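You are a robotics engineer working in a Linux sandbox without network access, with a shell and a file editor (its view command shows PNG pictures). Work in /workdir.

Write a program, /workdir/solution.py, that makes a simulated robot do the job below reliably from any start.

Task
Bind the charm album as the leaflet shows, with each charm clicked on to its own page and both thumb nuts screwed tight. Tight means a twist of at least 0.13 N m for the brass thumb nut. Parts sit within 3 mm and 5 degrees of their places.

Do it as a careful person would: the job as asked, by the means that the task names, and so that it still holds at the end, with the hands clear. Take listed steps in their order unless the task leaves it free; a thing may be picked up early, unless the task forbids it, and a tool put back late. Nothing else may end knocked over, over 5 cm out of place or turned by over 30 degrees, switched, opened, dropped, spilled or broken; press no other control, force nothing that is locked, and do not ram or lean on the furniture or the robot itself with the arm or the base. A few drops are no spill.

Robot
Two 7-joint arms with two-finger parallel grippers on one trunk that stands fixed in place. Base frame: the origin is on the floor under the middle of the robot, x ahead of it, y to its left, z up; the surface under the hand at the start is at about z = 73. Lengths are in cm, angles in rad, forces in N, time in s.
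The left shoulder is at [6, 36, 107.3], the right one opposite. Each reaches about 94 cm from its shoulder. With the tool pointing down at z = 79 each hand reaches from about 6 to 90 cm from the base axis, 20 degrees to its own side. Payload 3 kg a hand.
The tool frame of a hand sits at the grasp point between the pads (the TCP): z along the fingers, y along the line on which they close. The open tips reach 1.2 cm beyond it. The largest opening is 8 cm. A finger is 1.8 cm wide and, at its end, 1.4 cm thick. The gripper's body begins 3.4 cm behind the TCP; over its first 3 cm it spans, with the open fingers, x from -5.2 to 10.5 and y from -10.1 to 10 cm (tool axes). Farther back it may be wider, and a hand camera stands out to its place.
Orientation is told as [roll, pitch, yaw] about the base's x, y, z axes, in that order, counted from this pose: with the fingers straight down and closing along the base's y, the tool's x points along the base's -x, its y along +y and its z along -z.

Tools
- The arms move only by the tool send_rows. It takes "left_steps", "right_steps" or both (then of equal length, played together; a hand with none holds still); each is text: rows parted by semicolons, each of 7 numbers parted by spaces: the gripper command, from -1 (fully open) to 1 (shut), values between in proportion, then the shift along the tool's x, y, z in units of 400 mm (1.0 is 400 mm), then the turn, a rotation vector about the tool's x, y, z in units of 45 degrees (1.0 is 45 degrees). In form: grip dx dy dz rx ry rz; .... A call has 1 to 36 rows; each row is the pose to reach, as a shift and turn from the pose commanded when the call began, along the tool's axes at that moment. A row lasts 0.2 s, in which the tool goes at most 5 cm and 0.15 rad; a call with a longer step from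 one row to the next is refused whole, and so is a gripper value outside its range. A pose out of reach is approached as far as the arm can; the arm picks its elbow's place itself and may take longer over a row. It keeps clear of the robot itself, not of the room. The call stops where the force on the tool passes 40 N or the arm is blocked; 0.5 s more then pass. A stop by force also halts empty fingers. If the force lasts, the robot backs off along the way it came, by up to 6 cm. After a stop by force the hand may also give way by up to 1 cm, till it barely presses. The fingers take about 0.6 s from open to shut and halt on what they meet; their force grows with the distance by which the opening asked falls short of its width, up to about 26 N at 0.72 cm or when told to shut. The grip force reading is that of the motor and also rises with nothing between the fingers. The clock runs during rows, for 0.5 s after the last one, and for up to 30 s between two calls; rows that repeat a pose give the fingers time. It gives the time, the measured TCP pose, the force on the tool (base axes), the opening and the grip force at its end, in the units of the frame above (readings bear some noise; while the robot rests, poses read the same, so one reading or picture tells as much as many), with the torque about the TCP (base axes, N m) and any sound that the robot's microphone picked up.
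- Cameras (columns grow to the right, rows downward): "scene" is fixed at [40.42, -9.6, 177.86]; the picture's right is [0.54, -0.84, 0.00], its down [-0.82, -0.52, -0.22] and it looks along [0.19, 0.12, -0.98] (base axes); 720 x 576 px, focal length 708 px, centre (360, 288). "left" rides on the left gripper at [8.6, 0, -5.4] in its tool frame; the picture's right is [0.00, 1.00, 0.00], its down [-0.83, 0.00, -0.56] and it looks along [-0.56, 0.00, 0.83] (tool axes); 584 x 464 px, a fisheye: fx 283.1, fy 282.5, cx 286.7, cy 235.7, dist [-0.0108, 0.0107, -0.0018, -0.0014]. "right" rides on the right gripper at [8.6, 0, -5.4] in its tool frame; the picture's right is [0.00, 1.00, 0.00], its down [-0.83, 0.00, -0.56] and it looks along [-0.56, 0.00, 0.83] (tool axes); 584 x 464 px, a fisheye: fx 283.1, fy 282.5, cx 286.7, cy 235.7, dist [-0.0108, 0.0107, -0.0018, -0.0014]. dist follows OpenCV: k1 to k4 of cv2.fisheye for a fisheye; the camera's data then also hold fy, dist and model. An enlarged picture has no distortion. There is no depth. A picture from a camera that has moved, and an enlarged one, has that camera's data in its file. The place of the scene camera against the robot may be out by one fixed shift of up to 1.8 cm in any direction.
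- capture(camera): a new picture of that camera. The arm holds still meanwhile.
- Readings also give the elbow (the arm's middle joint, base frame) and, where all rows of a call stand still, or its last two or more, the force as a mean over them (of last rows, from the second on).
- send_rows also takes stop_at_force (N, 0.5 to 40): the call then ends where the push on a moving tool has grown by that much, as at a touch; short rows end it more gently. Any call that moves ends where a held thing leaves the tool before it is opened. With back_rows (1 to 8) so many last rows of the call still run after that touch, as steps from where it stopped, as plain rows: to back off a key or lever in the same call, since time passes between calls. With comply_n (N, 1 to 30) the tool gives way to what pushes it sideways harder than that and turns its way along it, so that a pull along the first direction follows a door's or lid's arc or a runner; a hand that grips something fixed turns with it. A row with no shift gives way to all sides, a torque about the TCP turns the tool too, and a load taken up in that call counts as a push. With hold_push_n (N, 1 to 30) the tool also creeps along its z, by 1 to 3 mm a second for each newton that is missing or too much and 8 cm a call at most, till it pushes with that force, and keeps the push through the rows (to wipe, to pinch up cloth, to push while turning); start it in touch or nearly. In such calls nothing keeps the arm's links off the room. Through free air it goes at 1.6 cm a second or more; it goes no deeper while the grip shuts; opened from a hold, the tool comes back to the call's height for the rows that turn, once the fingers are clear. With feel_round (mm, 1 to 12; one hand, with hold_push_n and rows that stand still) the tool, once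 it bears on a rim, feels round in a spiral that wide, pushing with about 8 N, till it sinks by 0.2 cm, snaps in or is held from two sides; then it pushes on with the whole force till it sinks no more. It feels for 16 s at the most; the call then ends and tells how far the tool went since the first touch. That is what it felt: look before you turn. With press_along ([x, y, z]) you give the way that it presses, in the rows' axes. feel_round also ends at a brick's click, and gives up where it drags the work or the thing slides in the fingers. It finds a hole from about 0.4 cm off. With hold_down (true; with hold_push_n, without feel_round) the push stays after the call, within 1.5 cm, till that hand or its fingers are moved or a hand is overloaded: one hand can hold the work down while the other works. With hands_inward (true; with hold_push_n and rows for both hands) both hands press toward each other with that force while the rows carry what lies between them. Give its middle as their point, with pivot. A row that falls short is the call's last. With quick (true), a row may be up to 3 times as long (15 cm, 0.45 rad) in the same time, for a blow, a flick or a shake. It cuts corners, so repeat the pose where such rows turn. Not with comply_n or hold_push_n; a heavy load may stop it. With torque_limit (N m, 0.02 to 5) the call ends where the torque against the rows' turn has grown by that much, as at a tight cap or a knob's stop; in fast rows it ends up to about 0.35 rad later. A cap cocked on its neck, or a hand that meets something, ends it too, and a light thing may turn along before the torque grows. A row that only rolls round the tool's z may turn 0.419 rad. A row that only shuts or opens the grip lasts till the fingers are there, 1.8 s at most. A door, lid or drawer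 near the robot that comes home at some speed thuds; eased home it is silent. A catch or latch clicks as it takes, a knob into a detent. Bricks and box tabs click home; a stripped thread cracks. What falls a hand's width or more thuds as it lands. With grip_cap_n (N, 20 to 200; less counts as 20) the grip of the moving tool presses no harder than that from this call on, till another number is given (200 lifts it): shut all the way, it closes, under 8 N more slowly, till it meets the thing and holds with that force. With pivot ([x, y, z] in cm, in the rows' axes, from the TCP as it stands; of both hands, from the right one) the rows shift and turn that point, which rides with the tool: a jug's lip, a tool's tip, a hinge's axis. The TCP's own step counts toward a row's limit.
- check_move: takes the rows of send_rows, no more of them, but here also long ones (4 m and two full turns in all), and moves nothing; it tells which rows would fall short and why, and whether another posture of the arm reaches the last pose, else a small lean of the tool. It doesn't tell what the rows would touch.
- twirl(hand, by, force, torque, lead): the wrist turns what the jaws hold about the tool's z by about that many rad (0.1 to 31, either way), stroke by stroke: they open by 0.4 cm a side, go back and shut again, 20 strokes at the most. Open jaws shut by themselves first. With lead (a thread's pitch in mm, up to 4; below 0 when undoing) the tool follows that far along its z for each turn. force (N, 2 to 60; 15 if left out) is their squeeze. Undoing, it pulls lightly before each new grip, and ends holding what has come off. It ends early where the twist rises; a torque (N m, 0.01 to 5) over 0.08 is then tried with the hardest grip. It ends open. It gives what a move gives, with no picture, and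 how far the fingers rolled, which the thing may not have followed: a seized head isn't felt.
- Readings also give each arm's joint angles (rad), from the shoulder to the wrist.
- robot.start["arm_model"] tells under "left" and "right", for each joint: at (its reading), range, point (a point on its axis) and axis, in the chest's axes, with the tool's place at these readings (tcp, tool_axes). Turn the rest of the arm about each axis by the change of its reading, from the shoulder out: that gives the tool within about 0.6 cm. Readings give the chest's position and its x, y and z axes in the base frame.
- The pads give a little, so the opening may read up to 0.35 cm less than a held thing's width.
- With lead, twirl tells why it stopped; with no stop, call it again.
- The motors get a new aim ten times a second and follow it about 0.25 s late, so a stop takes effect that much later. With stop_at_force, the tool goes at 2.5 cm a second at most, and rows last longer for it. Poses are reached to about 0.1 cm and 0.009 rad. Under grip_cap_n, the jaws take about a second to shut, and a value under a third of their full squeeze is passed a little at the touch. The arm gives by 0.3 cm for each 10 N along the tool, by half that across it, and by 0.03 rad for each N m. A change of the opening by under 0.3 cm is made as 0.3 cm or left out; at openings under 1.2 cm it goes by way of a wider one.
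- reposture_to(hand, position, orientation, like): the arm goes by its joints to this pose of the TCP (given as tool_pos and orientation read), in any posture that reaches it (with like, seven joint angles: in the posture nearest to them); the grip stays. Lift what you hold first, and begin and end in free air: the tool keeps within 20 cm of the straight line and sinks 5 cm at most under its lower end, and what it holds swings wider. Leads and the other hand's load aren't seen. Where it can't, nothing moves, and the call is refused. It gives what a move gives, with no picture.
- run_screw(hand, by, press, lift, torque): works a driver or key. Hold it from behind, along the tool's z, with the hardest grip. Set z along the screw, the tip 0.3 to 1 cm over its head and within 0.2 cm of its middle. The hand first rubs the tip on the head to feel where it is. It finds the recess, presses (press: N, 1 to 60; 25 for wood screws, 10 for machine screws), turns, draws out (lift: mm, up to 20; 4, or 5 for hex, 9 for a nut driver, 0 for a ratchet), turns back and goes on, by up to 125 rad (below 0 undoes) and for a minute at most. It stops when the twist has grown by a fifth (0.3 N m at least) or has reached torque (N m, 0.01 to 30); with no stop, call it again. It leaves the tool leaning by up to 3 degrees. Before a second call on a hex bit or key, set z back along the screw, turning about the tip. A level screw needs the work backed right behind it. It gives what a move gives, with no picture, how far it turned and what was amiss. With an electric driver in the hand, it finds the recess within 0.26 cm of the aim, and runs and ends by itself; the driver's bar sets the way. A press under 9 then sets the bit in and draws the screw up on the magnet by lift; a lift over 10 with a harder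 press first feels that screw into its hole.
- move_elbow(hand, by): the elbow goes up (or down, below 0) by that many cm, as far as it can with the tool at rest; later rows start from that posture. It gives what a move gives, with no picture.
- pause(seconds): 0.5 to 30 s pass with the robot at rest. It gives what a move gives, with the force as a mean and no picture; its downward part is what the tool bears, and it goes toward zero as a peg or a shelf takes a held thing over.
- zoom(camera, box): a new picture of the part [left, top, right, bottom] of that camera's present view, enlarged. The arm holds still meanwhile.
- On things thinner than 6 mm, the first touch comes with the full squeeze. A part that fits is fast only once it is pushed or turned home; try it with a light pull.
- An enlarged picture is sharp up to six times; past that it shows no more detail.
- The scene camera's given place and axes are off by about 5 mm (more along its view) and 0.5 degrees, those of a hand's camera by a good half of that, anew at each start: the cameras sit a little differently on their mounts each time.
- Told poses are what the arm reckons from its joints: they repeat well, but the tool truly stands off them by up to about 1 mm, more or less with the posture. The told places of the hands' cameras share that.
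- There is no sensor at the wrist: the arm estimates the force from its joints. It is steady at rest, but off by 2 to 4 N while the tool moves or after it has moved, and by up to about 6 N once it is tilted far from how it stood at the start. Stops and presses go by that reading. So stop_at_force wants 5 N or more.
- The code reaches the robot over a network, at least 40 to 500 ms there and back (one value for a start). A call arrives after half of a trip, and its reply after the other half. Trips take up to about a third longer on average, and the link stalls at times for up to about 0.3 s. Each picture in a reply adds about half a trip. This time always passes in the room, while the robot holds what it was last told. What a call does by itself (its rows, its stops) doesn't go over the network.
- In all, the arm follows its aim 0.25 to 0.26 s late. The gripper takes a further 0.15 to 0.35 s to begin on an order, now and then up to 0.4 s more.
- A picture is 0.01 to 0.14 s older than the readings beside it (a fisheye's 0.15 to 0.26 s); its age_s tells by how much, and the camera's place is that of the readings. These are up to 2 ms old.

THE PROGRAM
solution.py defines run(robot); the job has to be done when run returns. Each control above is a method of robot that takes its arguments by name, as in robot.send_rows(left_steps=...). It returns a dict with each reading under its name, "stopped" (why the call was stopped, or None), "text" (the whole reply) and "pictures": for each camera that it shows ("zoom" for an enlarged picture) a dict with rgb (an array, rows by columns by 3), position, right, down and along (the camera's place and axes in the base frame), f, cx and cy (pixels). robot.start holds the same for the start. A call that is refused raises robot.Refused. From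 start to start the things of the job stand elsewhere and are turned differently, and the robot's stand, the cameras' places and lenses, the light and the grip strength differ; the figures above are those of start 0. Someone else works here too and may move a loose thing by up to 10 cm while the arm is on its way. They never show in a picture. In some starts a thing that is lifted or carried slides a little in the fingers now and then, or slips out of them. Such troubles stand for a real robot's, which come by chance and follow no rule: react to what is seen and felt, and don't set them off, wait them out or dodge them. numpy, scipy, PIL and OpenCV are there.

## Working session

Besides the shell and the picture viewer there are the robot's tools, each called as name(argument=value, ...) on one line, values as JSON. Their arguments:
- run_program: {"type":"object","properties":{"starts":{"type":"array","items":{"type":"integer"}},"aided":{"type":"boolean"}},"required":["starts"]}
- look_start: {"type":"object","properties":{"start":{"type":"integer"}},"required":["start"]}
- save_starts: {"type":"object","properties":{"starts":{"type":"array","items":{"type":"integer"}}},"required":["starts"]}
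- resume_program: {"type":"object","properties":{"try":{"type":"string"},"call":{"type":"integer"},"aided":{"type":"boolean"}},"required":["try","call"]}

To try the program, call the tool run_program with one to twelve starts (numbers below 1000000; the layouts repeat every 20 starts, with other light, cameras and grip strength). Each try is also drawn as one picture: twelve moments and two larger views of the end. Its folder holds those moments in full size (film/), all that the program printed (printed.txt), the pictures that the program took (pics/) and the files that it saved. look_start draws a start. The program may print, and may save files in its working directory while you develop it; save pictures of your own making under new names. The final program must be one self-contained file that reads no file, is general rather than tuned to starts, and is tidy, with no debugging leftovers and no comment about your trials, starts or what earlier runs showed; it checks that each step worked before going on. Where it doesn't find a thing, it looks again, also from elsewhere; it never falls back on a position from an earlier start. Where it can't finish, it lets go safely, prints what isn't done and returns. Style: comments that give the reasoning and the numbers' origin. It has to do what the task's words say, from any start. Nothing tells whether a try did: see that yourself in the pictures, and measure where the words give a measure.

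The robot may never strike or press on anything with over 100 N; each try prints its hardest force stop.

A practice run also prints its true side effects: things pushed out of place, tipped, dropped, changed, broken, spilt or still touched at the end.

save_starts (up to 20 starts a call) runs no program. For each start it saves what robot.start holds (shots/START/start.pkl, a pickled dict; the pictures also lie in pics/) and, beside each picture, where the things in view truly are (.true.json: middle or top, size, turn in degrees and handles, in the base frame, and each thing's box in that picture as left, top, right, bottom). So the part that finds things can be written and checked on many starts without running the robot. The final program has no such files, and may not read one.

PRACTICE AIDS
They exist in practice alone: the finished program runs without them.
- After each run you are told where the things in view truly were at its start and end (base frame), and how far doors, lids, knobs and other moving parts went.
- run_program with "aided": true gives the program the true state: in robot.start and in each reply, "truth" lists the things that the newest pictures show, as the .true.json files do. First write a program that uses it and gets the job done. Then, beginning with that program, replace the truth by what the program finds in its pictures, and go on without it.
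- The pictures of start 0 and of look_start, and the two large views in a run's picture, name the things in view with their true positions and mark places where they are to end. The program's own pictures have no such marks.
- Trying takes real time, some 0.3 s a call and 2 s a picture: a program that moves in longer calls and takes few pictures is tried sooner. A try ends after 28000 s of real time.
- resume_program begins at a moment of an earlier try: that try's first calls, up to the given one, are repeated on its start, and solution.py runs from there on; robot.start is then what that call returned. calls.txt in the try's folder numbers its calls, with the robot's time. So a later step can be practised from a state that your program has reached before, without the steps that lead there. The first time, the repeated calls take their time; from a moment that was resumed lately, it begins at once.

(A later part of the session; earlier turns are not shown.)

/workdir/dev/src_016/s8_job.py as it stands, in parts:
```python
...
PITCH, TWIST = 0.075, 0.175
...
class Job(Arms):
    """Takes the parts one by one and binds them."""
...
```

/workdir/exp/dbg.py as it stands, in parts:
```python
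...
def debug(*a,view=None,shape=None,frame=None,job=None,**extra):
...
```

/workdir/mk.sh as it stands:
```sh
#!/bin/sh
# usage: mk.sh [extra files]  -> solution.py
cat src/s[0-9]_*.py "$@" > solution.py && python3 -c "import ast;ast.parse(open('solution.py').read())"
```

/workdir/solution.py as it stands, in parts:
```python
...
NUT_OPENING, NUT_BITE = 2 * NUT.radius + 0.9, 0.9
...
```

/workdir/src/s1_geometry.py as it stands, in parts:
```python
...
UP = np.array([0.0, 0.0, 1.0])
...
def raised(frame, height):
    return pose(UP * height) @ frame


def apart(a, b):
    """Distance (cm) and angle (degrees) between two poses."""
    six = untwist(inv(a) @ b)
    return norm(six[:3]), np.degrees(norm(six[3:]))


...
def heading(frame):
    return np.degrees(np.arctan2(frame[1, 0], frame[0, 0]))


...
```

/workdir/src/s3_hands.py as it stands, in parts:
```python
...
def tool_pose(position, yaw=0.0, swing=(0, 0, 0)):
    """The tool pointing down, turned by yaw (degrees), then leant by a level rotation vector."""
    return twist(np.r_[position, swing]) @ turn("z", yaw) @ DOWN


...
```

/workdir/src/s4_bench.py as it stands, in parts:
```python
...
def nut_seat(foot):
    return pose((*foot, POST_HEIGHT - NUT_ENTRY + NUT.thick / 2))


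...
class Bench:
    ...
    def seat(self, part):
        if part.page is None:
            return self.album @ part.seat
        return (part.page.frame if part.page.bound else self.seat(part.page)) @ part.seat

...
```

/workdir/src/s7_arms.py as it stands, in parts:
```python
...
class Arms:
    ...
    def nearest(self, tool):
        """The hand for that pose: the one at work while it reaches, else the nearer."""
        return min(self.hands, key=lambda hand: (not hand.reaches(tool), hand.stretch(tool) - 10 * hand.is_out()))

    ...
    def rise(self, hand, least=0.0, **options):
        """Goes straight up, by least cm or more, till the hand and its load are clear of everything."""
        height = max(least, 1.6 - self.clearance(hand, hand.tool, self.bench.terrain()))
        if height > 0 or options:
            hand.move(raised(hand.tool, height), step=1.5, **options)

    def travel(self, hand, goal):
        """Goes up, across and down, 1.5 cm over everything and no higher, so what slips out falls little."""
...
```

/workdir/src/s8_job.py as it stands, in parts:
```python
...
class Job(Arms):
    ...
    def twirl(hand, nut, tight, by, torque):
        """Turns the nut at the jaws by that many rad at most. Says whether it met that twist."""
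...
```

```bash
cd /workdir && sed -n 260,500p src/s8_*.py
```

```text
        tool, short = self.way_in(hand)
        if np.greater(apart(hand.tool, raised(tool, entry(part) + 1.0)), (0.5, 4)).any():
            self.travel(hand, raised(tool, entry(part) + 1.0))
        if len(part.shape.holes) > 1:
            self.peck(hand, tool, short + 0.05, short + 0.3)
        else:
            self.peck(hand, tool, -0.4, entry(part) / 2)
        # The hand may also have come down because the part gave way between the pads.
        self.weigh_up(hand)
        seat, frame = raised(self.bench.seat(part), short), hand.tool @ hand.load
        if apart(seat, frame)[0] > 0.6 or tilt(frame) > 7:
            raise Trouble(f"the {part.name} has shifted in the fingers")

    def is_seated(self, hand, part):
        """Looks at a part's seat. If it isn't well on it, notes where it is instead, or that it is lost."""
        seat = self.bench.seat(part)
        hole = pose((part.shape.holes[0, 0], 0, 0))
        for count in (1, 2):
            views = self.looks(hand, apply(seat, part.shape.solid), hand.tool, count, margin=1.5)
            frame, share = fit_seated(part, seat, views)
            debug("seated", part.name, share, change(seat @ hole, frame @ hole), view=views, shape=part.shape, frame=frame)
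            if share > 0.5 and apart(seat @ hole, frame @ hole)[0] < 0.45 and twisted(part.shape, seat, frame) < 4.5:
                # One picture tells height and tilt less well than the stack's own measures do.
                part.frame = levelled(frame, seat[2, 3])
                return True
        if share > 0.5:
            part.frame = frame
        else:
            part.lose(seat[:3, 3])
        return False

    @staticmethod
    def push_home(hand):
        """Pushes down till a charm snaps, which takes 12 to 22 N.

        The arm passes a stop by some 4 N, and must stay under the 40 N at which it backs off by itself
        and would pull the charm off again.
        """
        for push in (19, 27):
            if "snap" not in hand.sounds:
                stopped = hand.move(raised(hand.tool, -push / 14), step=0.15, stop_at_force=push)
                debug("push", push, str(stopped)[:18], hand.sounds, hand.tool[:3, 3], hand.reply[hand.side + "_wrist_force"])
                if not stopped:
                    hand.move(raised(hand.tool, push / 14 - 0.25), step=0.5)

    def tap_down(self, hand, part):
        """Presses with the shut fingertips on a charm, or between the posts on a strip or a page that hangs there."""
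        seat, terrain = self.bench.seat(part), self.bench.terrain(without=[part])
        top = apply(seat, (part.shape.holes[0, 0], 0, part.shape.thick / 2))
        tools = [tool_pose(top + UP * TIP, heading(seat) + side) for side in ((0, 180) if part.page else (90, -90))]
        tool = min(tools, key=lambda tool: (not hand.reaches(tool), strain(hand, tool)))
        hand.opening = SHUT
        self.travel(hand, raised(tool, entry(part) + 0.5))
        hand.touch(raised(tool, max(0.0, terrain.body_lift(tool))), step=0.45)
        if part.page:
            self.push_home(hand)
        self.rise(hand)

    def thread(self, parts):
        """Puts a strip or a page over both posts."""
        part = self.choose(parts)
        # One that slipped out over the posts may have slid down them.
        fell = part.frame is None and not part.held and part.last is not None
        if fell and norm((part.last - self.bench.seat(part)[:3, 3])[:2]) < 1.5:
            hand = self.nearest(tool_pose(part.last))
        else:
            hand = self.hand_with(part)
            self.set_on(hand)
            self.let_go(hand, self.bench.seat(part))
        for _ in range(3):
            if self.is_seated(hand, part):
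                part.bound = True
                return
            if part.frame is None:
                self.seek(part)
                break
            self.tap_down(hand, part)
        raise Trouble(f"the {part.name} isn't down on the album")

    def click(self, charm):
        """Presses a charm on to its page's pin till it snaps; the charm under that page bears the push."""
        hand = self.hand_with(charm)
        # Held askew by over 11 degrees it is laid down and taken anew before it is turned over.
        if hand.load[2, 2] > 0.98:
            hand = self.turn_over(hand)
        hand.sounds.clear()
        self.set_on(hand)
        self.push_home(hand)
        self.let_go(hand, self.bench.seat(charm))
        if "snap" not in hand.sounds:
            # It may have slid up the pads till the fingers themselves bore the push.
            self.tap_down(hand, charm)
        if "snap" not in hand.sounds:
            raise Trouble(f"the {charm.name} doesn't click")
        charm.bound = self.is_seated(hand, charm) or charm.frame is not None
        if "pop" in hand.sounds or not charm.bound:
            charm.bound = False
            raise Trouble(f"the {charm.name} has come off again")

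    def start_nut(self, nut, down):
        """Sets a nut on its post, and gives the hand that is round it."""
        hand = self.hand_with(nut)
        self.set_on(hand)
        seat, tight = self.bench.seat(nut), self.bench.album @ down
        if (hand.tool @ hand.load)[2, 3] > seat[2, 3] - 0.2:
            hand.part, nut.held, nut.frame = None, False, seat
            return hand
        # Its faces look alike, but from one of them it slides over the thread without taking it.
        # It is gripped anew by its upper half, which leaves the lower to the other hand.
        hand.move(raised(hand.tool, tight[2, 3] + TIP + 0.1 - hand.tool[2, 3]), grip=NUT_OPENING)
        hand.load, nut.balked = inv(hand.tool) @ tight, 0
        hand.move(raised(hand.tool, 2.0), step=1.0, grip=SHUT)
        hand.check_grip()
        self.turn_over(hand)
        raise Trouble(f"the {nut.name} had to be turned over")

    @staticmethod
    def twirl(hand, nut, tight, by, torque):
        """Turns the nut at the jaws by that many rad at most. Says whether it met that twist."""
        # The strokes let the hand wander by a millimetre, so it is set on the nut's axis again.
        over = pose(nut.frame[:3, 3] + UP * NUT_BITE, hand.tool[:3, :3])
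        if hand.opening != SHUT or apart(hand.tool, over)[0] > 0.25:
            hand.move(over, step=0.3, grip=NUT_OPENING, stop_at_force=7)
        hand.opening = NUT_OPENING
        stopped = hand.note(hand.ask("twirl", hand=hand.side, by=by, force=15, torque=torque, lead=10 * PITCH))
        sunk = hand.reply["fingers rolled"] * PITCH / (2 * np.pi)
        nut.frame = raised(tight, max(0.0, nut.frame[2, 3] - tight[2, 3] - sunk))
        debug("twirl", torque, stopped, hand.reply["fingers rolled"], hand.reply["strokes"], (hand.tool - nut.frame)[:3, 3], hand.gap, hand.sounds)
        return "torque asked" in str(stopped)

    def run_down(self, hand, nut, tight):
        """Turns a nut down, some 40 rad, and says whether a fresh short turn then proves it tight."""
        for _ in range(6):
            # A weak grip slips before it gets to the full twist, so the proof is also tried once it should be down.
            ready = self.twirl(hand, nut, tight, 10.4, TWIST) or apart(nut.frame, tight)[0] < 0.01
            if ready and self.twirl(hand, nut, tight, 1.0, PROOF):
                return True
        return False

    def screw(self, nuts, foot):
        """Sets a nut on the post at that foot and turns it down tight. One that is on it is never pulled."""
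        bench = self.bench
        for nut in nuts:
            nut.seat = nut.seat if nut.bound else nut_seat(foot)
        top, down = bench.album @ nut_seat(foot), pose((*foot, STACK + NUT.thick / 2))
        nut = next((nut for nut in nuts if nut.frame is not None and apart(nut.frame, top)[0] < 0.9), None)
        if nut:
            tool = tool_pose(nut.frame[:3, 3] + UP * NUT_BITE, heading(bench.album) + 90)
            hand = self.nearest(tool)
            hand.opening = NUT_OPENING
            self.travel(hand, raised(tool, 2.0))
        else:
            nut = self.choose(nuts)
            hand = self.start_nut(nut, down)
        tight = bench.album @ down
        reached = self.run_down(hand, nut, tight)
        self.rise(hand, grip=NUT_OPENING)
        views = self.looks(hand, nut.solid(), hand.tool, 2, margin=1.2)
        frame, share = locate(NUT, views, [raised(tight, z) for z in np.arange(-0.2, 1.0, 0.1)],
                              grid(span(0.3, 0.1), span(0.3, 0.1), [0]), LEVEL * (1, 1, 3, 10, 10, 1), guess=nut.frame)
        debug("nut", share, change(tight, frame), view=views, shape=NUT, frame=frame)
        if share > 0.45:
            nut.frame = frame
        elif not reached:
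            nut.lose(top[:3, 3])
            self.seek(nut)
        # The pictures give its height to 0.1 cm, and half of its way down the thread is 0.25.
        nut.bound = reached and nut.frame[2, 3] < tight[2, 3] + 0.25
        if not nut.bound:
            raise Trouble(f"the {nut.name} isn't tight on the album")

    # ----- the whole

    def move_aside(self, part):
        if part.held or part.frame is None or apart(part.frame, self.bench.album)[0] < 16:
            self.lay_down(self.hand_with(part))

    def bind_album(self):
        bench = self.bench
        self.survey()
        for part in sorted((part for part in bench.loose() if part.rough), key=lambda part: part.frame[1, 3]):
            self.persist(self.inspect, part)
        for level, part in [*enumerate(bench.charms, 1), *((len(LEAVES), part) for part in bench.nuts + bench.strips)]:
            # Such a strip is simply used first. If a part can't be moved now, it may be once others are gone.
            if self.is_walled_in(part, level) and not (part.shape is STRIP and self.plan(part)):
                with suppress(Trouble):
                    self.persist(self.move_aside, part, tries=3)
        for level, (page, charm) in enumerate(zip(bench.pages, bench.charms)):
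            debug("leaf", level, job=self)
            for strip in bench.strips:
                strip.seat = strip.seat if strip.bound else strip_seat(level)
            self.persist(self.thread, bench.strips)
            self.persist(self.thread, [page])
            self.persist(self.click, charm)
        for foot in PAGE.holes[:2]:
            debug("nut", foot, job=self)
            self.persist(self.screw, bench.nuts, foot)

    def clear_hands(self):
        """Lays down what a hand still holds, at worst right under it, and takes both hands away from the work."""
        for hand in self.hands:
            if hand.part:
                with suppress(Trouble):
                    self.lay_down(hand)
            if hand.part:
                hand.touch(raised(hand.tool, self.bench.board[2, 3] + TABLE_Z - hand.tool[2, 3]), step=0.45)
                self.let_go(hand, hand.tool @ hand.load)
            if hand.is_out():
                self.travel(hand, hand.home)


def run(robot):
    job = Job(robot)
    try:
        job.bind_album()
    except Trouble as trouble:
        print(f"Giving up: {trouble}.")
    if job.bench.board is not None:
        try:
            job.persist(job.clear_hands)
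        except Trouble as trouble:
            print(f"The hands are not clear: {trouble}.")
    left = [part.name for part in job.bench.parts if not part.bound]
    print("Not done: " + ", ".join(left) + "." if left else "The album is bound and both nuts are tight.")
```

```bash
cd /workdir && cat > exp/recheck.py <<'E'

_bind=Job.bind_album
def _bind2(self):
    _bind(self)
    for nut in self.bench.nuts:
        tool = tool_pose(nut.frame[:3, 3] + UP * NUT_BITE, heading(self.bench.album) + 90)
        hand = self.nearest(tool)
        hand.opening = NUT_OPENING
        self.travel(hand, raised(tool, 2.0))
        debug("recheck", nut.seat[:2,3])
        self.twirl(hand, nut, nut.frame, 1.0, PROOF)
        self.rise(hand, grip=NUT_OPENING)
Job.bind_album=_bind2
E
cat > exp/notwirl.py <<'E'

def _rd(self, hand, nut, tight):
    self.twirl(hand, nut, tight, 1.0, TWIST)
    return True
Job.run_down=_rd
_screw=Job.screw
def _screw2(self,nuts,foot):
    try: _screw(self,nuts,foot)
    except Trouble as t:
        if "isn't tight" not in str(t): raise
        top=self.bench.album@nut_seat(foot)
        nut=next((nut for nut in nuts if nut.frame is not None and apart(nut.frame, top)[0] < 0.9), None)
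        if nut is None: raise
        nut.bound=True
Job.screw=_screw2
E
./mk.sh exp/dbg.py exp/recheck.py
```

```text
(no output)
```

run_program(starts=[513,204])

```text
start 513: the program ran to its end; ended at 1139 s after 470 calls; force stops 0; side effects: none; picture: runs/025_start513/film.png
truly, at the start (base frame, cm): spine strip middle [75.2, 14.3, 74.2], turned -20.0 degrees; blue tag page middle [69.0, -38.0, 75.5], turned -90.0 degrees; spine strip middle [46.5, -13.0, 74.5], turned 111.0 degrees; yellow tag page middle [59.5, 2.0, 75.5], turned -90.0 degrees; spine strip middle [52.9, 21.0, 74.5], turned 103.0 degrees; green tag page middle [50.0, -38.0, 75.5], turned -90.0 degrees; spine strip middle [70.7, -14.2, 74.5], turned 101.0 degrees; pink tag page middle [69.0, 2.0, 75.5], turned -90.0 degrees; spine strip middle [43.1, -18.6, 74.4], turned 55.0 degrees; black album cover middle [59.5, -38.0, 75.5], turned -90.0 degrees; gold ring charm middle [59.5, -7.5, 74.5], turned -60.0 degrees; purple flower charm middle [67.8, -47.6, 74.5], turned -108.0 degrees; white hexagon charm middle [42.4, 14.4, 74.1], turned -88.0 degrees; teal sun charm middle [53.0, -10.8, 74.5], turned 88.0 degrees; red cog charm middle [51.3, -22.1, 74.5], turned 54.0 degrees; brass thumb nut middle [41.3, -5.6, 73.5], turned -90.0 degrees
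truly, at the end (base frame, cm): spine strip middle [61.1, -12.7, 78.4], turned -89.0 degrees; blue tag page middle [61.2, -18.0, 76.0], turned -89.0 degrees; spine strip middle [61.1, -12.7, 77.3], turned 91.0 degrees; yellow tag page middle [61.2, -18.0, 77.1], turned -89.0 degrees; spine strip middle [61.1, -12.7, 76.2], turned 91.0 degrees; green tag page middle [61.2, -18.0, 78.2], turned -89.0 degrees; spine strip middle [61.1, -12.7, 75.1], turned 91.0 degrees; pink tag page middle [61.2, -18.0, 79.3], turned -89.0 degrees; spine strip middle [61.1, -12.7, 79.5], turned 90.0 degrees; black album cover middle [61.1, -18.0, 80.4], turned -90.0 degrees; gold ring charm middle [61.2, -20.4, 76.2], turned -64.0 degrees; purple flower charm middle [61.2, -20.4, 77.3], turned -90.0 degrees; white hexagon charm middle [61.2, -20.4, 78.4], turned -30.0 degrees; teal sun charm middle [61.2, -20.4, 79.5], turned 87.0 degrees; red cog charm middle [61.2, -20.4, 80.7], turned 55.0 degrees; brass thumb nut middle [63.1, -12.7, 80.8], turned -12.0 degrees
wirl 0.17 None 10.4 5 [0.04 0.08 1.02] 2.83 []
 729      twirl 0.17 None 10.4 5 [-0.04  0.07  0.92] 2.83 []
 778      twirl 0.17 None 10.4 5 [-0.02  0.05  1.11] 2.81 []
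 818      twirl 0.17 the twist at the wrist rose to the torque asked for 7.42 5 [ 0.04 -0.    0.95] 2.77 []
 831      twirl 0.14 the twist at the wrist rose to the torque asked for 0.04 2 [-0.   -0.02  0.97] 2.77 []
 836 d111 nut 0.66 [-0.03 -0.    0.04 -0.25 -0.3  -1.81]
 836      nut [-5.3  2. ]
 847 d112 sight thumb nut 0.93 [ 0.04 -0.06  0.  ]
 847      grasp thumb nut right 2.29 1.76 0.7 [ 15.  -70.7] 0.0 [ 0.  -0.   0.9] [0. 0. 0.]
 852 d113 held thumb nut 0.98 [-0.02  0.    0.88] [ 0.02  0.01  0.02 -0.01 -0.43  0.01] 1.66
 857 d114 seat 0.98 [ 0.01  0.    0.05  0.01  0.01 -0.  ]
 859 d115 held thumb nut 1.0 [-0.   -0.    0.87] [-0.01 -0.01  0.01 -0.05  0.03  0.  ] 1.66
 862      peck [0. 0.] [0.03 0.  ] -0.38 0.37 -0.4 [ 0.2 -0.4  0.6]
 862 d116 held thumb nut 0.95 [-0.02  0.    0.88] [ 0.01  0.01 -0.01  0.06 -0.04 -0.  ] 1.66
 872 d117 held thumb nut 0.95 [ 0.05 -0.01  1.28] [ 0.03 -0.04 -0.01 -0.69 -0.57 -0.  ] 1.62
 880 d118 meet [-0.03  0.01 -0.01  0.1   0.2  -0.21] 1.76
 882      met 1.68 [ 2.4 -1.8  4.4] True
 884 d119 held thumb nut 0.95 [0.1  0.01 1.17] [-0.09  0.04 -0.09  0.05  0.81 -0.01] 1.68
Trying again: the thumb nut had to be turned over.
 894      unwound right [-0.42  0.25 -0.03  2.19  0.02  0.71 -0.46]
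 901 d120 seat 0.9 [-0.03 -0.04 -0.01  0.   -0.01  0.  ]
 903 d121 held thumb nut 0.96 [0.14 0.01 1.15] [-0.04 -0.01 -0.02  0.2  -0.13  0.  ] 1.68
 906      peck [0. 0.] [-0.   -0.04] 0.08 0.37 -0.4 [ 0.7 -1.2  0.9]
 906 d122 held thumb nut 0.96 [0.15 0.01 1.14] [-0.01 -0.01 -0.01  0.17 -0.11  0.  ] 1.68
 939      twirl 0.17 None 10.4 4 [-0.02  0.03  0.9 ] 2.83 []
 989      twirl 0.17 None 10.4 5 [-0.    0.04  0.92] 2.83 []
1030      twirl 0.17 None 10.4 5 [-0.    0.08  0.94] 2.83 []
1069      twirl 0.17 the twist at the wrist rose to the torque asked for 7.21 4 [0.01 0.03 0.82] 2.77 []
1082      twirl 0.14 the twist at the wrist rose to the torque asked for 0.04 2 [0.05 0.02 0.9 ] 2.77 []
1087 d123 nut 0.81 [-0.01  0.04  0.03 -0.2   0.41  0.11]
1098      recheck [-5.3  2. ]
1113      twirl 0.14 the twist at the wrist rose to the torque asked for 0.19 2 [ 0.07 -0.04  0.94] 2.77 ['snap']
1116      recheck [-5.3 -2. ]
1133      twirl 0.14 the twist at the wrist rose to the torque asked for 0.4 2 [0.02 0.03 0.93] 2.77 ['snap']
The album is bound and both nuts are tight.

start 204: the program ran to its end; ended at 1181 s after 404 calls; force stops 0; side effects: none; picture: runs/025_start204/film.png
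truly, at the start (base frame, cm): spine strip middle [48.6, -17.6, 74.5], turned -78.0 degrees; blue tag page middle [74.0, -33.0, 75.5], turned -90.0 degrees; spine strip middle [75.0, 17.8, 74.5], turned 9.0 degrees; yellow tag page middle [64.5, 7.0, 75.5], turned -90.0 degrees; spine strip middle [57.4, 3.9, 74.5], turned 15.0 degrees; green tag page middle [55.0, -33.0, 75.5], turned -90.0 degrees; spine strip middle [49.0, 18.5, 74.5], turned -30.0 degrees; pink tag page middle [74.0, 7.0, 75.5], turned -90.0 degrees; spine strip middle [58.4, -16.0, 74.5], turned 90.0 degrees; black album cover middle [64.5, -33.0, 75.5], turned -90.0 degrees; gold ring charm middle [73.0, -4.9, 74.5], turned 87.0 degrees; purple flower charm middle [69.8, -48.7, 74.5], turned 21.0 degrees; white hexagon charm middle [71.8, 24.0, 74.5], turned 9.0 degrees; teal sun charm middle [66.6, 22.7, 74.5], turned 138.0 degrees; red cog charm middle [59.7, -53.4, 74.2], turned 65.0 degrees; brass thumb nut middle [47.2, -33.4, 73.9], turned -91.0 degrees
truly, at the end (base frame, cm): spine strip middle [66.0, -7.7, 76.2], turned -89.0 degrees; blue tag page middle [66.1, -13.0, 76.0], turned -89.0 degrees; spine strip middle [66.1, -7.7, 79.5], turned -90.0 degrees; yellow tag page middle [66.1, -13.0, 77.1], turned -89.0 degrees; spine strip middle [66.1, -7.7, 78.4], turned 90.0 degrees; green tag page middle [66.0, -13.0, 78.2], turned -91.0 degrees; spine strip middle [66.0, -7.7, 77.3], turned -89.0 degrees; pink tag page middle [66.0, -13.0, 79.2], turned -91.0 degrees; spine strip middle [66.0, -7.6, 75.1], turned 89.0 degrees; black album cover middle [66.1, -13.0, 80.4], turned -90.0 degrees; gold ring charm middle [66.1, -15.4, 76.2], turned 86.0 degrees; purple flower charm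 middle [66.1, -15.4, 77.3], turned 29.0 degrees; white hexagon charm middle [66.0, -15.4, 78.4], turned 29.0 degrees; teal sun charm middle [66.0, -15.4, 79.5], turned 148.0 degrees; red cog charm middle [66.1, -15.4, 80.7], turned 126.0 degrees; brass thumb nut middle [68.0, -7.7, 80.8], turned -125.0 degrees
humb nut 1.0 [0.06 0.   0.85] [-0.01  0.01  0.01  0.02  0.13 -0.  ] 1.67
 687      peck [0. 0.] [ 0.04 -0.01] 0.08 0.37 -0.4 [-1.1  0.4  2.1]
 687 d099 held thumb nut 0.97 [0.07 0.   0.84] [-0.01  0.01  0.    0.24  0.21 -0.01] 1.66
 727      twirl 0.17 None 10.4 5 [-0.02 -0.03  1.  ] 2.78 ['snap']
 770      twirl 0.17 None 10.4 5 [-0.   -0.05  0.88] 2.78 ['snap']
 812      twirl 0.17 None 10.4 5 [-0.06 -0.01  0.98] 2.78 ['snap']
 849      twirl 0.17 the twist at the wrist rose to the torque asked for 6.13 4 [-0.03 -0.05  0.89] 2.76 ['snap']
 863      twirl 0.14 the twist at the wrist rose to the torque asked for 0.04 2 [ 0.05 -0.01  0.88] 2.78 ['snap']
 870 d100 nut 0.65 [-0.04  0.09  0.05  0.34  0.23  0.06]
 870      nut [-5.3  2. ]
 882 d101 sight thumb nut 0.87 [-0.01  0.01  0.01]
 882      grasp thumb nut right 14.13 1.76 0.7 [ -0.75 -49.32] 20.38 [-0.   0.   0.8] [0. 0. 0.]
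 889 d102 held thumb nut 0.81 [0.01 0.   0.79] [-0.01 -0.    0.01 -0.26 -0.4   0.02] 1.68
 889      lay down thumb nut [ 10.   -11.    -0.05] 29.35
Trying again: the thumb nut has to be taken anew to go on the album.
 907 d103 inspected thumb nut 0.7 0.96 0.0
 912 d104 sight thumb nut 0.92 [-0.   -0.01  0.  ]
 912      grasp thumb nut right 2.2 1.76 0.7 [60.09  0.37] 0.0 [-0.   0.   0.9] [0. 0. 0.]
 918 d105 held thumb nut 0.95 [ 0.05 -0.    0.87] [-0.02 -0.05  0.03  0.37 -0.15  0.  ] 1.65
 925 d106 seat 0.97 [ 0.18  0.06  0.02  0.    0.   -0.  ]
 928 d107 held thumb nut 1.0 [ 0.08 -0.    0.85] [-0.02 -0.03  0.02 -0.02  0.06 -0.  ] 1.65
 932      peck [0. 0.] [-0.01  0.04] 0.03 0.37 -0.4 [0.5 0.5 1.5]
 932 d108 held thumb nut 1.0 [ 0.09 -0.01  0.85] [ 0.   -0.01  0.   -0.38  0.   -0.  ] 1.65
 972      twirl 0.17 None 10.4 5 [0.01 0.1  0.99] 2.78 ['snap']
1014      twirl 0.17 None 10.4 5 [ 0.02 -0.02  0.94] 2.78 ['snap']
1065      twirl 0.17 None 10.4 5 [0.02 0.02 0.97] 2.78 ['snap']
1114      twirl 0.17 the twist at the wrist rose to the torque asked for 7.43 6 [-0.06 -0.    0.98] 2.77 ['snap']
1128      twirl 0.14 the twist at the wrist rose to the torque asked for 0.04 2 [0.05 0.03 0.9 ] 2.78 ['snap']
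1134 d109 nut 0.59 [ 0.05  0.    0.03  0.12 -0.29 -0.11]
1138      recheck [-5.3 -2. ]
1154      twirl 0.14 the twist at the wrist rose to the torque asked for 0.04 2 [-0.01 -0.11  0.95] 2.78 ['snap']
1157      recheck [-5.3  2. ]
1174      twirl 0.14 the twist at the wrist rose to the torque asked for 0.3 2 [0.07 0.04 0.93] 2.78 ['snap']
The album is bound and both nuts are tight.
```

```bash
cd /workdir && grep -v -E "held|sight|seat |seated|grasp|unwound" runs/025_start513/printed.txt | cut -c1-170 | head -120; ls runs/025_start513 | head -20
```

```text
  19      calibrated left 1.0 1.0 [59.54  1.99 75.22] [-0.41 -0.1   0.08  0.   -0.01  0.  ]
  37      calibrated right 1.0 1.0 [ 50.02 -38.03  75.26] [ 0.12  0.22 -0.1   0.    0.    0.  ]
  37      board [ 61.   -18.02  74.79] -90.05 True
  37      found gold ring 1.28 [-10.54  -1.5   -0.2 ] 0.0 1.0 True
  37      found thumb nut 1.22 [-12.48 -19.66  -1.15] 0.0 1.0 True
  37      found thumb nut 1.21 [-13.67 -10.12  -0.05] 0.0 1.0 True
  37      found purple flower 1.26 [29.66  6.69 -0.2 ] 0.0 1.0 True
  37      found white hexagon 1.1 [-32.42 -18.63  -1.17] 89.87 0.0 False
  37      found teal sun 1.2 [-7.25 -8.02 -0.2 ] 0.0 1.0 True
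  37      found red cog 1.23 [ 4.07 -9.75 -0.2 ] 0.0 1.0 True
  37      found spine strip 1.21 [-39.02  -8.09  -0.2 ] 0.0 1.0 True
  37      found spine strip 1.2 [-3.82  9.74 -0.2 ] 0.0 1.0 True
  37      found spine strip 1.19 [ -5.06 -14.54  -0.2 ] 0.0 1.0 True
  37      found spine strip 1.16 [  0.56 -18.01  -0.53] 19.5 0.94 False
  37      found spine strip 1.02 [-32.35  14.19  -0.49] 26.95 0.89 False
  54 d001 inspected spine strip 1.0 0.65 20.69
  67 d002 inspected spine strip 0.98 0.7 28.47
  75 d003 inspected white hexagon 0.79 0.48 88.85
  75      leaf 0
 103      peck [0. 0.] [0.   0.04] 1.85 6.35 1.85 [ 0.2 -0.9  0.6]
Trying again: the blue page is not in the right hand as it should be.
 127 d012 seek blue page
 127      found blue page 1.01 [12.83  8.9  -0.45] 0.0 1.0 True
 133 d013 inspected blue page 0.61 0.75 0.0
 144 d015 inspected blue page 0.66 0.77 1.59
 168      peck [0. 0.] [-0.05  0.  ] 1.48 5.55 1.44 [ 0.3 -0.5  0.3]
 192      peck [0. 0.] [0.05 0.06] 0.04 0.65 -0.4 [1.1 0.1 1.2]
 195      push 19 stopped in row 8 ( ['snap'] [ 61.14 -20.44  77.23] [1.3 0.1 0.9]
 198      leaf 1
 226      peck [0. 0.] [0.   0.04] 0.95 5.25 0.9 [ 1.2 -0.6  1.5]
 251      peck [0. 0.] [0.07 0.  ] 0.7 4.45 0.75 [ 2.7 -1.4  1.1]
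 283      peck [0. 0.] [0.03 0.  ] 0.13 0.65 -0.4 [-0.6 -0.6  0.6]
 286      push 19 stopped in row 8 ( ['snap'] [ 61.19 -20.34  78.38] [-1.2 -0.9  0.2]
 290      leaf 2
 317      peck [0. 0.] [-0.09 -0.03] 0.1 4.15 0.05 [ 0.9 -0.6  2.4]
 347      peck [0. 0.] [0.05 0.02] 3.2 3.35 0.54 [-0.2 -1.2 -1.1]
 349      peck [0.15 0.  ] [-0.03  0.02] 2.42 3.35 0.54 [-1.6 -1.5  0.4]
 353      rock 0.2 [-0.02 -0.01  0.19] 2.41 None [-3.1 -1.9  3.9]
 354      rocked 2.41
 359      rock 0.3 [0.   0.05 0.34] 2.4 None [-6.2 -1.6  8.9]
 360      rocked 2.41
 365      rock 0.3 [0.01 0.04 0.48] 2.39 None [-6.  -1.6 11.3]
 366      rocked 2.41
Trying again: the green page doesn't go on.
 380      peck [0. 0.] [0.07 0.03] 0.55 3.35 0.56 [-0.4 -0.9  0.4]
 398      lay down white hexagon [-10.  -12.5  -0.2] 20.96
Trying again: the white hexagon has to be taken anew to go on the album.
 422 d061 inspected white hexagon 1.0 0.97 0.0
 444      peck [0. 0.] [ 0.06 -0.  ] 0.03 0.65 -0.4 [-0.5 -0.8  1.4]
 447      push 19 stopped in row 7 ( ['snap'] [ 61.27 -20.48  79.44] [-0.4 -1.2  1.1]
 451      leaf 3
 463 d069 inspected spine strip 0.85 0.92 0.0
 482      peck [0. 0.] [-0.03 -0.05] 2.1 3.05 0.05 [ 0.1 -0.9  2.3]
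 486      rock 0.2 [ 0.01 -0.01  0.01] 1.91 None [-0.5 -1.   0.6]
 488      rocked 0.01
 512      peck [0. 0.] [0.09 0.03] 0.5 2.25 0.54 [ 1.7 -1.4  1.6]
 523      short left [ 0.37 -0.06 -0.27 -0.12 -0.11 -0.4 ] [-0.31  0.23 -0.14  2.21  0.05  0.7  -0.48] 46.93 [-0.   19.36]
 544      peck [0. 0.] [0.06 0.1 ] -0.02 0.65 -0.4 [-0.1 -0.3  1.8]
 547      push 19 stopped in row 9 ( ['snap'] [ 61.33 -20.54  80.35] [-0.1 -0.4  3.5]
 551      leaf 4
 571      peck [0. 0.] [0.03 0.  ] -0.02 1.95 0.05 [-0.2 -1.4 -0.3]
 595      peck [0. 0.] [0.06 0.05] 0.64 1.15 0.63 [ 0.1 -1.8 -0.3]
 617      peck [0. 0.] [0.02 0.05] 0.11 0.65 -0.4 [-0.8 -0.5  0.7]
 620      push 19 stopped in row 8 ( ['snap'] [ 61.2  -20.5   81.65] [-0.1 -1.7  2. ]
 624      nut [-5.3 -2. ]
 648      peck [0. 0.] [0.04 0.02] 0.07 0.37 -0.4 [-0.3 -1.1  1.4]
 688      twirl 0.17 None 10.4 5 [0.04 0.08 1.02] 2.83 []
 729      twirl 0.17 None 10.4 5 [-0.04  0.07  0.92] 2.83 []
 778      twirl 0.17 None 10.4 5 [-0.02  0.05  1.11] 2.81 []
 818      twirl 0.17 the twist at the wrist rose to the torque asked for 7.42 5 [ 0.04 -0.    0.95] 2.77 []
 831      twirl 0.14 the twist at the wrist rose to the torque asked for 0.04 2 [-0.   -0.02  0.97] 2.77 []
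 836 d111 nut 0.66 [-0.03 -0.    0.04 -0.25 -0.3  -1.81]
 836      nut [-5.3  2. ]
 862      peck [0. 0.] [0.03 0.  ] -0.38 0.37 -0.4 [ 0.2 -0.4  0.6]
 880 d118 meet [-0.03  0.01 -0.01  0.1   0.2  -0.21] 1.76
 882      met 1.68 [ 2.4 -1.8  4.4] True
Trying again: the thumb nut had to be turned over.
 906      peck [0. 0.] [-0.   -0.04] 0.08 0.37 -0.4 [ 0.7 -1.2  0.9]
 939      twirl 0.17 None 10.4 4 [-0.02  0.03  0.9 ] 2.83 []
 989      twirl 0.17 None 10.4 5 [-0.    0.04  0.92] 2.83 []
1030      twirl 0.17 None 10.4 5 [-0.    0.08  0.94] 2.83 []
1069      twirl 0.17 the twist at the wrist rose to the torque asked for 7.21 4 [0.01 0.03 0.82] 2.77 []
1082      twirl 0.14 the twist at the wrist rose to the torque asked for 0.04 2 [0.05 0.02 0.9 ] 2.77 []
1087 d123 nut 0.81 [-0.01  0.04  0.03 -0.2   0.41  0.11]
1098      recheck [-5.3  2. ]
1113      twirl 0.14 the twist at the wrist rose to the torque asked for 0.19 2 [ 0.07 -0.04  0.94] 2.77 ['snap']
1116      recheck [-5.3 -2. ]
1133      twirl 0.14 the twist at the wrist rose to the torque asked for 0.4 2 [0.02 0.03 0.93] 2.77 ['snap']
The album is bound and both nuts are tight.
calls.txt
d001.pkl
d001_inspected.jpg
d002.pkl
d002_inspected.jpg
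d003.pkl
d003_inspected.jpg
d004.pkl
d004_sight.jpg
d005.pkl
d005_held.jpg
d006.pkl
d006_seat.jpg
d007.pkl
d007_held.jpg
d008.pkl
d008_held.jpg
d009.pkl
d009_seated.jpg
d010.pkl
```

View /workdir/runs/025_start513/film.png

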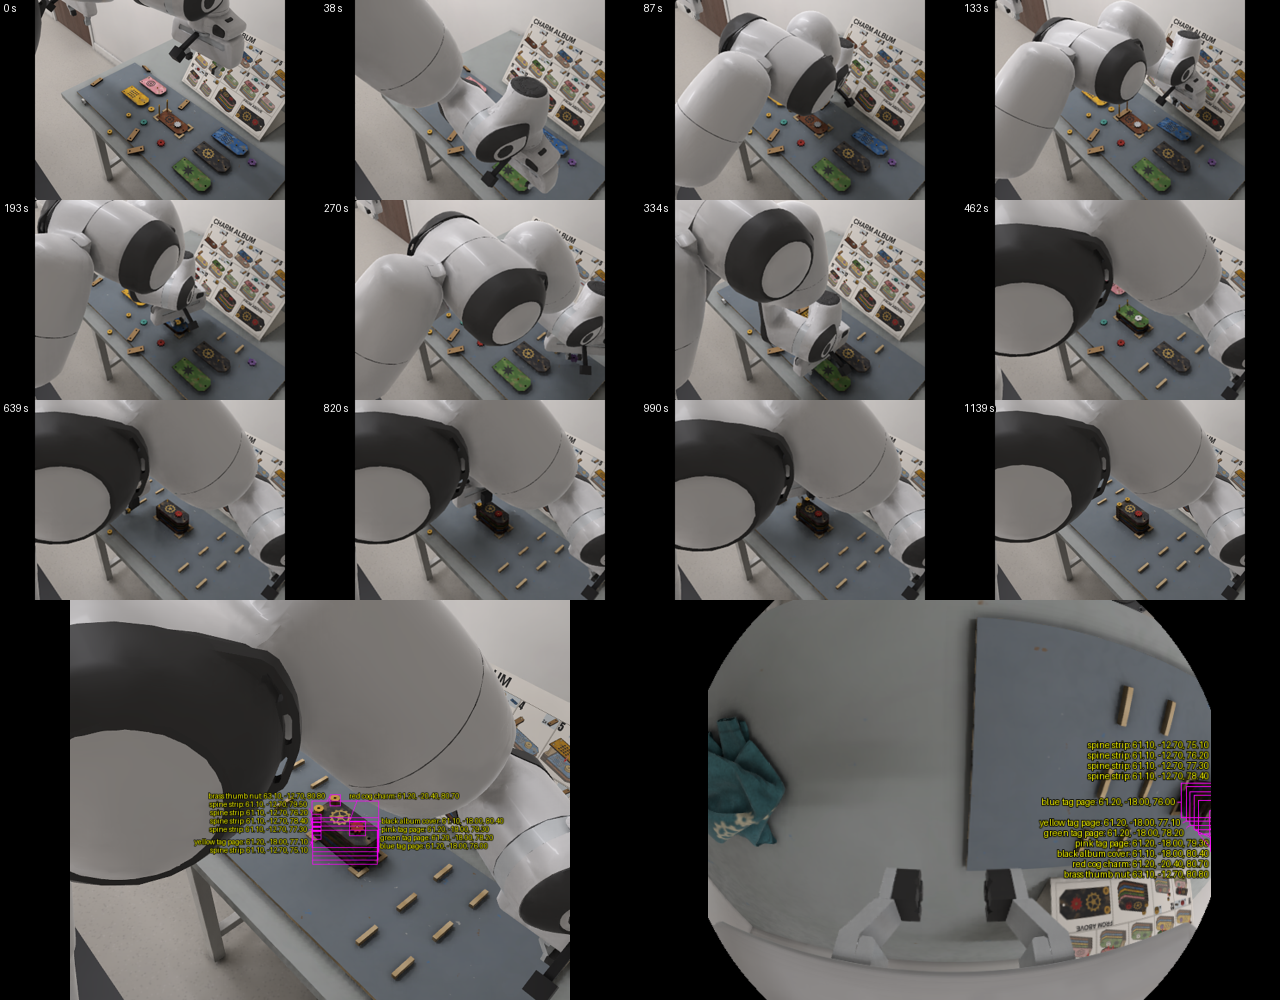

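```bash
cd /workdir && cat exp/tq.py; grep -h -i -E "twirl|tq|torque" runs/02[0-4]_*/printed.txt | cut -c1-200 | tail -60
```

```text
_ph=Job.push_home; _np=[0]
def _push(hand):
    _np[0]+=1
    if _np[0] not in(1,4): _ph(hand)
Job.push_home=staticmethod(_push)
_rd=Job.run_down; _cnt=[0]
def _run_down(self,hand,nut,tight):
    ok=_rd(self,hand,nut,tight); _cnt[0]+=1
    if ok and _cnt[0]==2 and int(abs(hand.robot.start['left_tool_pos'][0])*100)>0:
        for tq in (0.13,0.175,0.22,0.27,0.33,0.4,0.5,0.7):
            tool=pose(nut.frame[:3,3]+UP*NUT_BITE,hand.tool[:3,:3]); hand.opening=NUT_OPENING; hand.move(raised(tool,1.0)); hand.touch(tool)
            hand.sounds.clear(); st=hand.note(hand.ask("twirl",hand=hand.side,by=1.5,force=15,torque=tq,lead=10*PITCH))
            debug('escalate',tq,st,hand.reply['fingers rolled'],hand.reply['strokes'],hand.sounds,hand.reply[hand.side+'_moment']); print(hand.reply['text'][:330].replace('\n',' | '))
            if 'crack' in str(hand.sounds): break
        self.rise(hand,grip=NUT_OPENING)
    return ok
Job.run_down=_run_down
 800      twirl None 10.4 5 [ 0.08 -0.05  0.85] 2.76 ['snap']
 840      twirl None 10.4 4 [-0.15 -0.12  0.97] 2.76 ['snap']
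 890      twirl None 10.4 5 [-0.08 -0.05  1.  ] 2.76 ['snap']
 936      twirl the twist at the wrist rose to the torque asked for 6.72 6 [-0.05 -0.05  0.95] 2.76 ['snap']
1002      twirl None 10.4 5 [-0.02 -0.03  0.97] 2.76 ['snap']
1043      twirl None 10.4 5 [-0.05 -0.06  1.06] 2.76 ['snap']
1092      twirl None 10.4 5 [-0.01 -0.09  0.79] 2.79 ['snap']
1131      twirl the twist at the wrist rose to the torque asked for 7.54 5 [-0.04 -0.14  0.9 ] 2.67 ['snap']
1147      escalate 0.13 the twist at the wrist rose to the torque asked for 0.02 2 [] [ 0.12 -0.08  0.  ]
1166      escalate 0.17 the twist at the wrist rose to the torque asked for 1.03 2 [] [ 0.07  0.08 -0.05]
 620      twirl None 10.4 5 [-0.07  0.03  0.97] 2.77 []
 661      twirl None 10.4 5 [-0.15  0.08  0.92] 2.77 []
 709      twirl None 10.4 5 [-0.1   0.1   0.98] 2.77 []
 751      twirl None 10.4 5 [-0.13  0.03  1.03] 2.74 []
 777      twirl the twist at the wrist rose to the torque asked for 2.18 4 [-0.02  0.03  0.88] 2.77 []
 848      twirl None 10.4 5 [-0.01 -0.08  0.63] 2.77 ['snap']
 888      twirl None 10.4 4 [-0.06 -0.1   1.01] 2.77 ['snap']
 937      twirl None 10.4 5 [-0.04  0.02  0.94] 2.77 ['snap']
 977      twirl None 10.4 5 [-0.1  -0.04  1.1 ] 2.77 ['snap']
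1017      twirl None 10.4 4 [-0.13 -0.02  0.84] 2.77 ['snap']
1066      twirl None 10.4 5 [0.01 0.01 0.87] 2.77 ['snap']
1118      twirl None 10.4 5 [-0.12  0.02  0.93] 2.77 ['snap']
1167      twirl None 10.4 5 [-0.08  0.03  0.9 ] 2.77 ['snap']
1207      twirl None 10.4 5 [-0.05 -0.    0.86] 2.77 ['snap']
1248      twirl None 10.4 5 [-0.1  -0.05  0.84] 2.77 ['snap']
1288      twirl None 10.4 4 [-0.02  0.11  0.85] 2.77 ['snap']
1336      twirl None 10.4 5 [ 0.03 -0.04  0.81] 2.77 ['snap']
1388      twirl None 10.4 5 [-0.03 -0.1   0.99] 2.81 ['snap']
1436      twirl None 10.4 5 [-0.06  0.01  0.84] 2.77 ['snap']
1477      twirl None 10.4 5 [-0.11 -0.07  0.91] 2.77 ['snap']
```

```bash
cd /workdir && ls -la --time-style=full-iso runs/025_start513 | awk '{print $7,$9}' | grep -E "jpg|film|printed" | sort | awk 'NR%8==0' ; tail -30 runs/025_start513/calls.txt | cut -c1-260; uptime; free -m; ps aux --sort=-%cpu | head -5
```

```text
02:09:57.565298919 d007_held.jpg
02:11:12.756621097 d015_inspected.jpg
02:12:35.393938512 d023_seat.jpg
02:14:11.982817105 d031_held.jpg
02:15:24.742495768 d039_sight.jpg
02:17:05.321474233 d047_seat.jpg
02:20:42.247789173 d055_seat.jpg
02:22:17.173334825 d063_held.jpg
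02:23:49.287772965 d071_held.jpg
02:25:43.212921824 d079_held.jpg
02:27:55.232268905 d087_seated.jpg
02:29:20.315374884 d095_held.jpg
02:30:41.339790654 d103_held.jpg
02:49:55.625361614 d111_nut.jpg
02:51:35.445853134 d119_held.jpg
441 903.6 s send_rows
442 903.7 s zoom
443 906.6 s send_rows
444 906.6 s zoom
445 908.6 s send_rows
446 939.8 s twirl
447 941.1 s send_rows
448 989.1 s twirl
449 990.4 s send_rows
450 1030.4 s twirl
451 1031.8 s send_rows
452 1069.7 s twirl
453 1071.1 s send_rows
454 1082.6 s twirl
455 1084.0 s send_rows
456 1085.8 s send_rows
457 1085.9 s zoom
458 1087.5 s send_rows
459 1087.5 s zoom
460 1092.3 s send_rows
461 1094.5 s send_rows
462 1098.9 s send_rows
463 1101.5 s send_rows
464 1113.7 s twirl
465 1115.1 s send_rows
466 1116.7 s send_rows
467 1119.2 s send_rows
468 1133.3 s twirl
469 1134.7 s send_rows
470 1139.1 s send_rows
 03:05:53 up  8:42,  0 users,  load average: 0.00, 0.00, 0.00
               total        used        free      shared  buff/cache   available
Mem:            3984         321        3678          13         213        3662
Swap:              0           0           0
USER       PID %CPU %MEM    VSZ   RSS TTY      STAT START   TIME COMMAND
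root      7091  0.2  0.0      0     0 ?        I    01:54   0:11 [kdamond.0]
root         1  0.2  0.3  67128 14140 ?        S<Ll Dec25   1:15 /process_api --firecracker-init --addr 0.0.0.0:2024 --max-ws-buffer-size 32768 --block-local-connections --log-vsock-port 5002 --control-vsock-port 5001 --listen-vsock-port 2024 --tcp-readiness-only --auth-required
root      7112  0.0  0.0      0     0 ?        I    02:00   0:00 [kworker/1:0-events]
```

```bash
cd /workdir && grep -l escalate runs/*/printed.txt; for f in $(grep -l escalate runs/*/printed.txt); do grep -A1 -E "escalate" $f | cut -c1-420; done; grep -E "twirl" runs/016_*/printed.txt runs/01[7-9]_*/printed.txt | grep -v None | cut -c1-220
```

```text
runs/024_start302/printed.txt
1147      escalate 0.13 the twist at the wrist rose to the torque asked for 0.02 2 [] [ 0.12 -0.08  0.  ]
time: 1147.5 | left_tool_pos: [56.3, 60.08, 91.1] | left_orientation: [-0.002, 0.0, -0.005] | left_wrist_force: [-0.6, 0.3, 1.5] | left_mean force: [-0.66, 0.32, 1.48] | left_moment: [0.09, -0.08, -0.08] | left_finger_gap: 2.4 | left_gripper_force: 0.1 | left_joint angles: [-0.183, 0.262, -0.265, 2.187, 0.106, 0.707, -0.525] | left_elbow: [21.19,
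1166      escalate 0.17 the twist at the wrist rose to the torque asked for 1.03 2 [] [ 0.07  0.08 -0.05]
time: 1166.2 | left_tool_pos: [56.3, 60.08, 91.1] | left_orientation: [-0.002, 0.0, -0.005] | left_wrist_force: [1.7, 0.3, 1.0] | left_mean force: [1.64, 0.43, 1.02] | left_moment: [0.07, 0.18, -0.03] | left_finger_gap: 2.4 | left_gripper_force: 0.0 | left_joint angles: [-0.183, 0.262, -0.265, 2.187, 0.106, 0.707, -0.525] | left_elbow: [21.19, 40
1178      escalate 0.22 None 1.5 2 [] [ 0.19  0.06 -0.07]
time: 1178.6 | left_tool_pos: [56.3, 60.08, 91.1] | left_orientation: [-0.002, 0.0, -0.005] | left_wrist_force: [1.7, 0.4, 1.1] | left_mean force: [1.65, 0.46, 1.05] | left_moment: [0.05, 0.19, -0.01] | left_finger_gap: 2.4 | left_gripper_force: 0.1 | left_joint angles: [-0.183, 0.262, -0.265, 2.187, 0.106, 0.707, -0.525] | left_elbow: [21.19, 40
1195      escalate 0.27 None 1.5 2 [] [ 0.25  0.18 -0.09]
time: 1195.6 | left_tool_pos: [56.3, 60.08, 91.1] | left_orientation: [-0.002, 0.0, -0.005] | left_wrist_force: [1.0, 1.0, 0.8] | left_mean force: [0.96, 0.8, 0.84] | left_moment: [0.04, 0.12, -0.06] | left_finger_gap: 2.4 | left_gripper_force: 0.1 | left_joint angles: [-0.183, 0.262, -0.265, 2.187, 0.106, 0.707, -0.525] | left_elbow: [21.19, 40.
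1219      escalate 0.33 None 1.5 2 [] [ 0.19  0.26 -0.03]
time: 1219.4 | left_tool_pos: [56.3, 60.08, 91.1] | left_orientation: [-0.002, 0.0, -0.005] | left_wrist_force: [0.5, 0.3, 2.0] | left_mean force: [0.47, 0.32, 1.91] | left_moment: [0.2, 0.06, 0.02] | left_finger_gap: 2.4 | left_gripper_force: 0.1 | left_joint angles: [-0.183, 0.262, -0.265, 2.187, 0.106, 0.707, -0.525] | left_elbow: [21.19, 40.9
1235      escalate 0.4 None 1.5 2 [] [0.14 0.13 0.07]
time: 1235.9 | left_tool_pos: [56.3, 60.08, 91.1] | left_orientation: [-0.002, 0.0, -0.005] | left_wrist_force: [0.5, 0.1, 1.8] | left_mean force: [0.49, 0.17, 1.83] | left_moment: [0.11, 0.02, 0.05] | left_finger_gap: 2.4 | left_gripper_force: 0.0 | left_joint angles: [-0.183, 0.262, -0.265, 2.187, 0.106, 0.707, -0.525] | left_elbow: [21.19, 40.
1259      escalate 0.5 None 1.5 2 [] [0.08 0.2  0.15]
time: 1259.2 | left_tool_pos: [56.3, 60.08, 91.1] | left_orientation: [-0.002, 0.0, -0.005] | left_wrist_force: [0.3, 0.6, 1.9] | left_mean force: [0.36, 0.66, 1.97] | left_moment: [0.1, 0.04, 0.05] | left_finger_gap: 2.4 | left_gripper_force: 0.0 | left_joint angles: [-0.183, 0.262, -0.265, 2.187, 0.106, 0.707, -0.525] | left_elbow: [21.19, 40.9
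1276      escalate 0.7 None 1.5 2 [] [0.19 0.12 0.01]
time: 1276.0 | left_tool_pos: [56.3, 60.08, 91.1] | left_orientation: [-0.002, 0.0, -0.005] | left_wrist_force: [1.1, 0.7, 1.4] | left_mean force: [1.02, 0.71, 1.46] | left_moment: [0.03, 0.09, -0.15] | left_finger_gap: 2.4 | left_gripper_force: 0.0 | left_joint angles: [-0.183, 0.262, -0.265, 2.187, 0.106, 0.707, -0.525] | left_elbow: [21.19, 40
runs/016_start100/printed.txt: 883 d114 twirl the twist at the wrist rose to the torque asked for 38.07 [-0.05 -0.07  0.51] 0.93 2.75 time: 883.3
runs/016_start100/printed.txt:1073 d123 twirl the twist at the wrist rose to the torque asked for 38.26 [ 0.03 -0.01  0.43] 0.84 2.77 time: 1073.8
runs/016_start102/printed.txt:Trying again: the right arm refused twirl: the controller broke the call off; the robot may have moved.
runs/016_start104/printed.txt: 775 d109 twirl the twist at the wrist rose to the torque asked for 37.59 [-0.05  0.06  0.48] 0.93 2.76 time: 775.3
runs/016_start104/printed.txt: 988 d121 twirl the twist at the wrist rose to the torque asked for 38.78 [-0.02 -0.07  0.35] 0.8 2.79 time: 988.6
```

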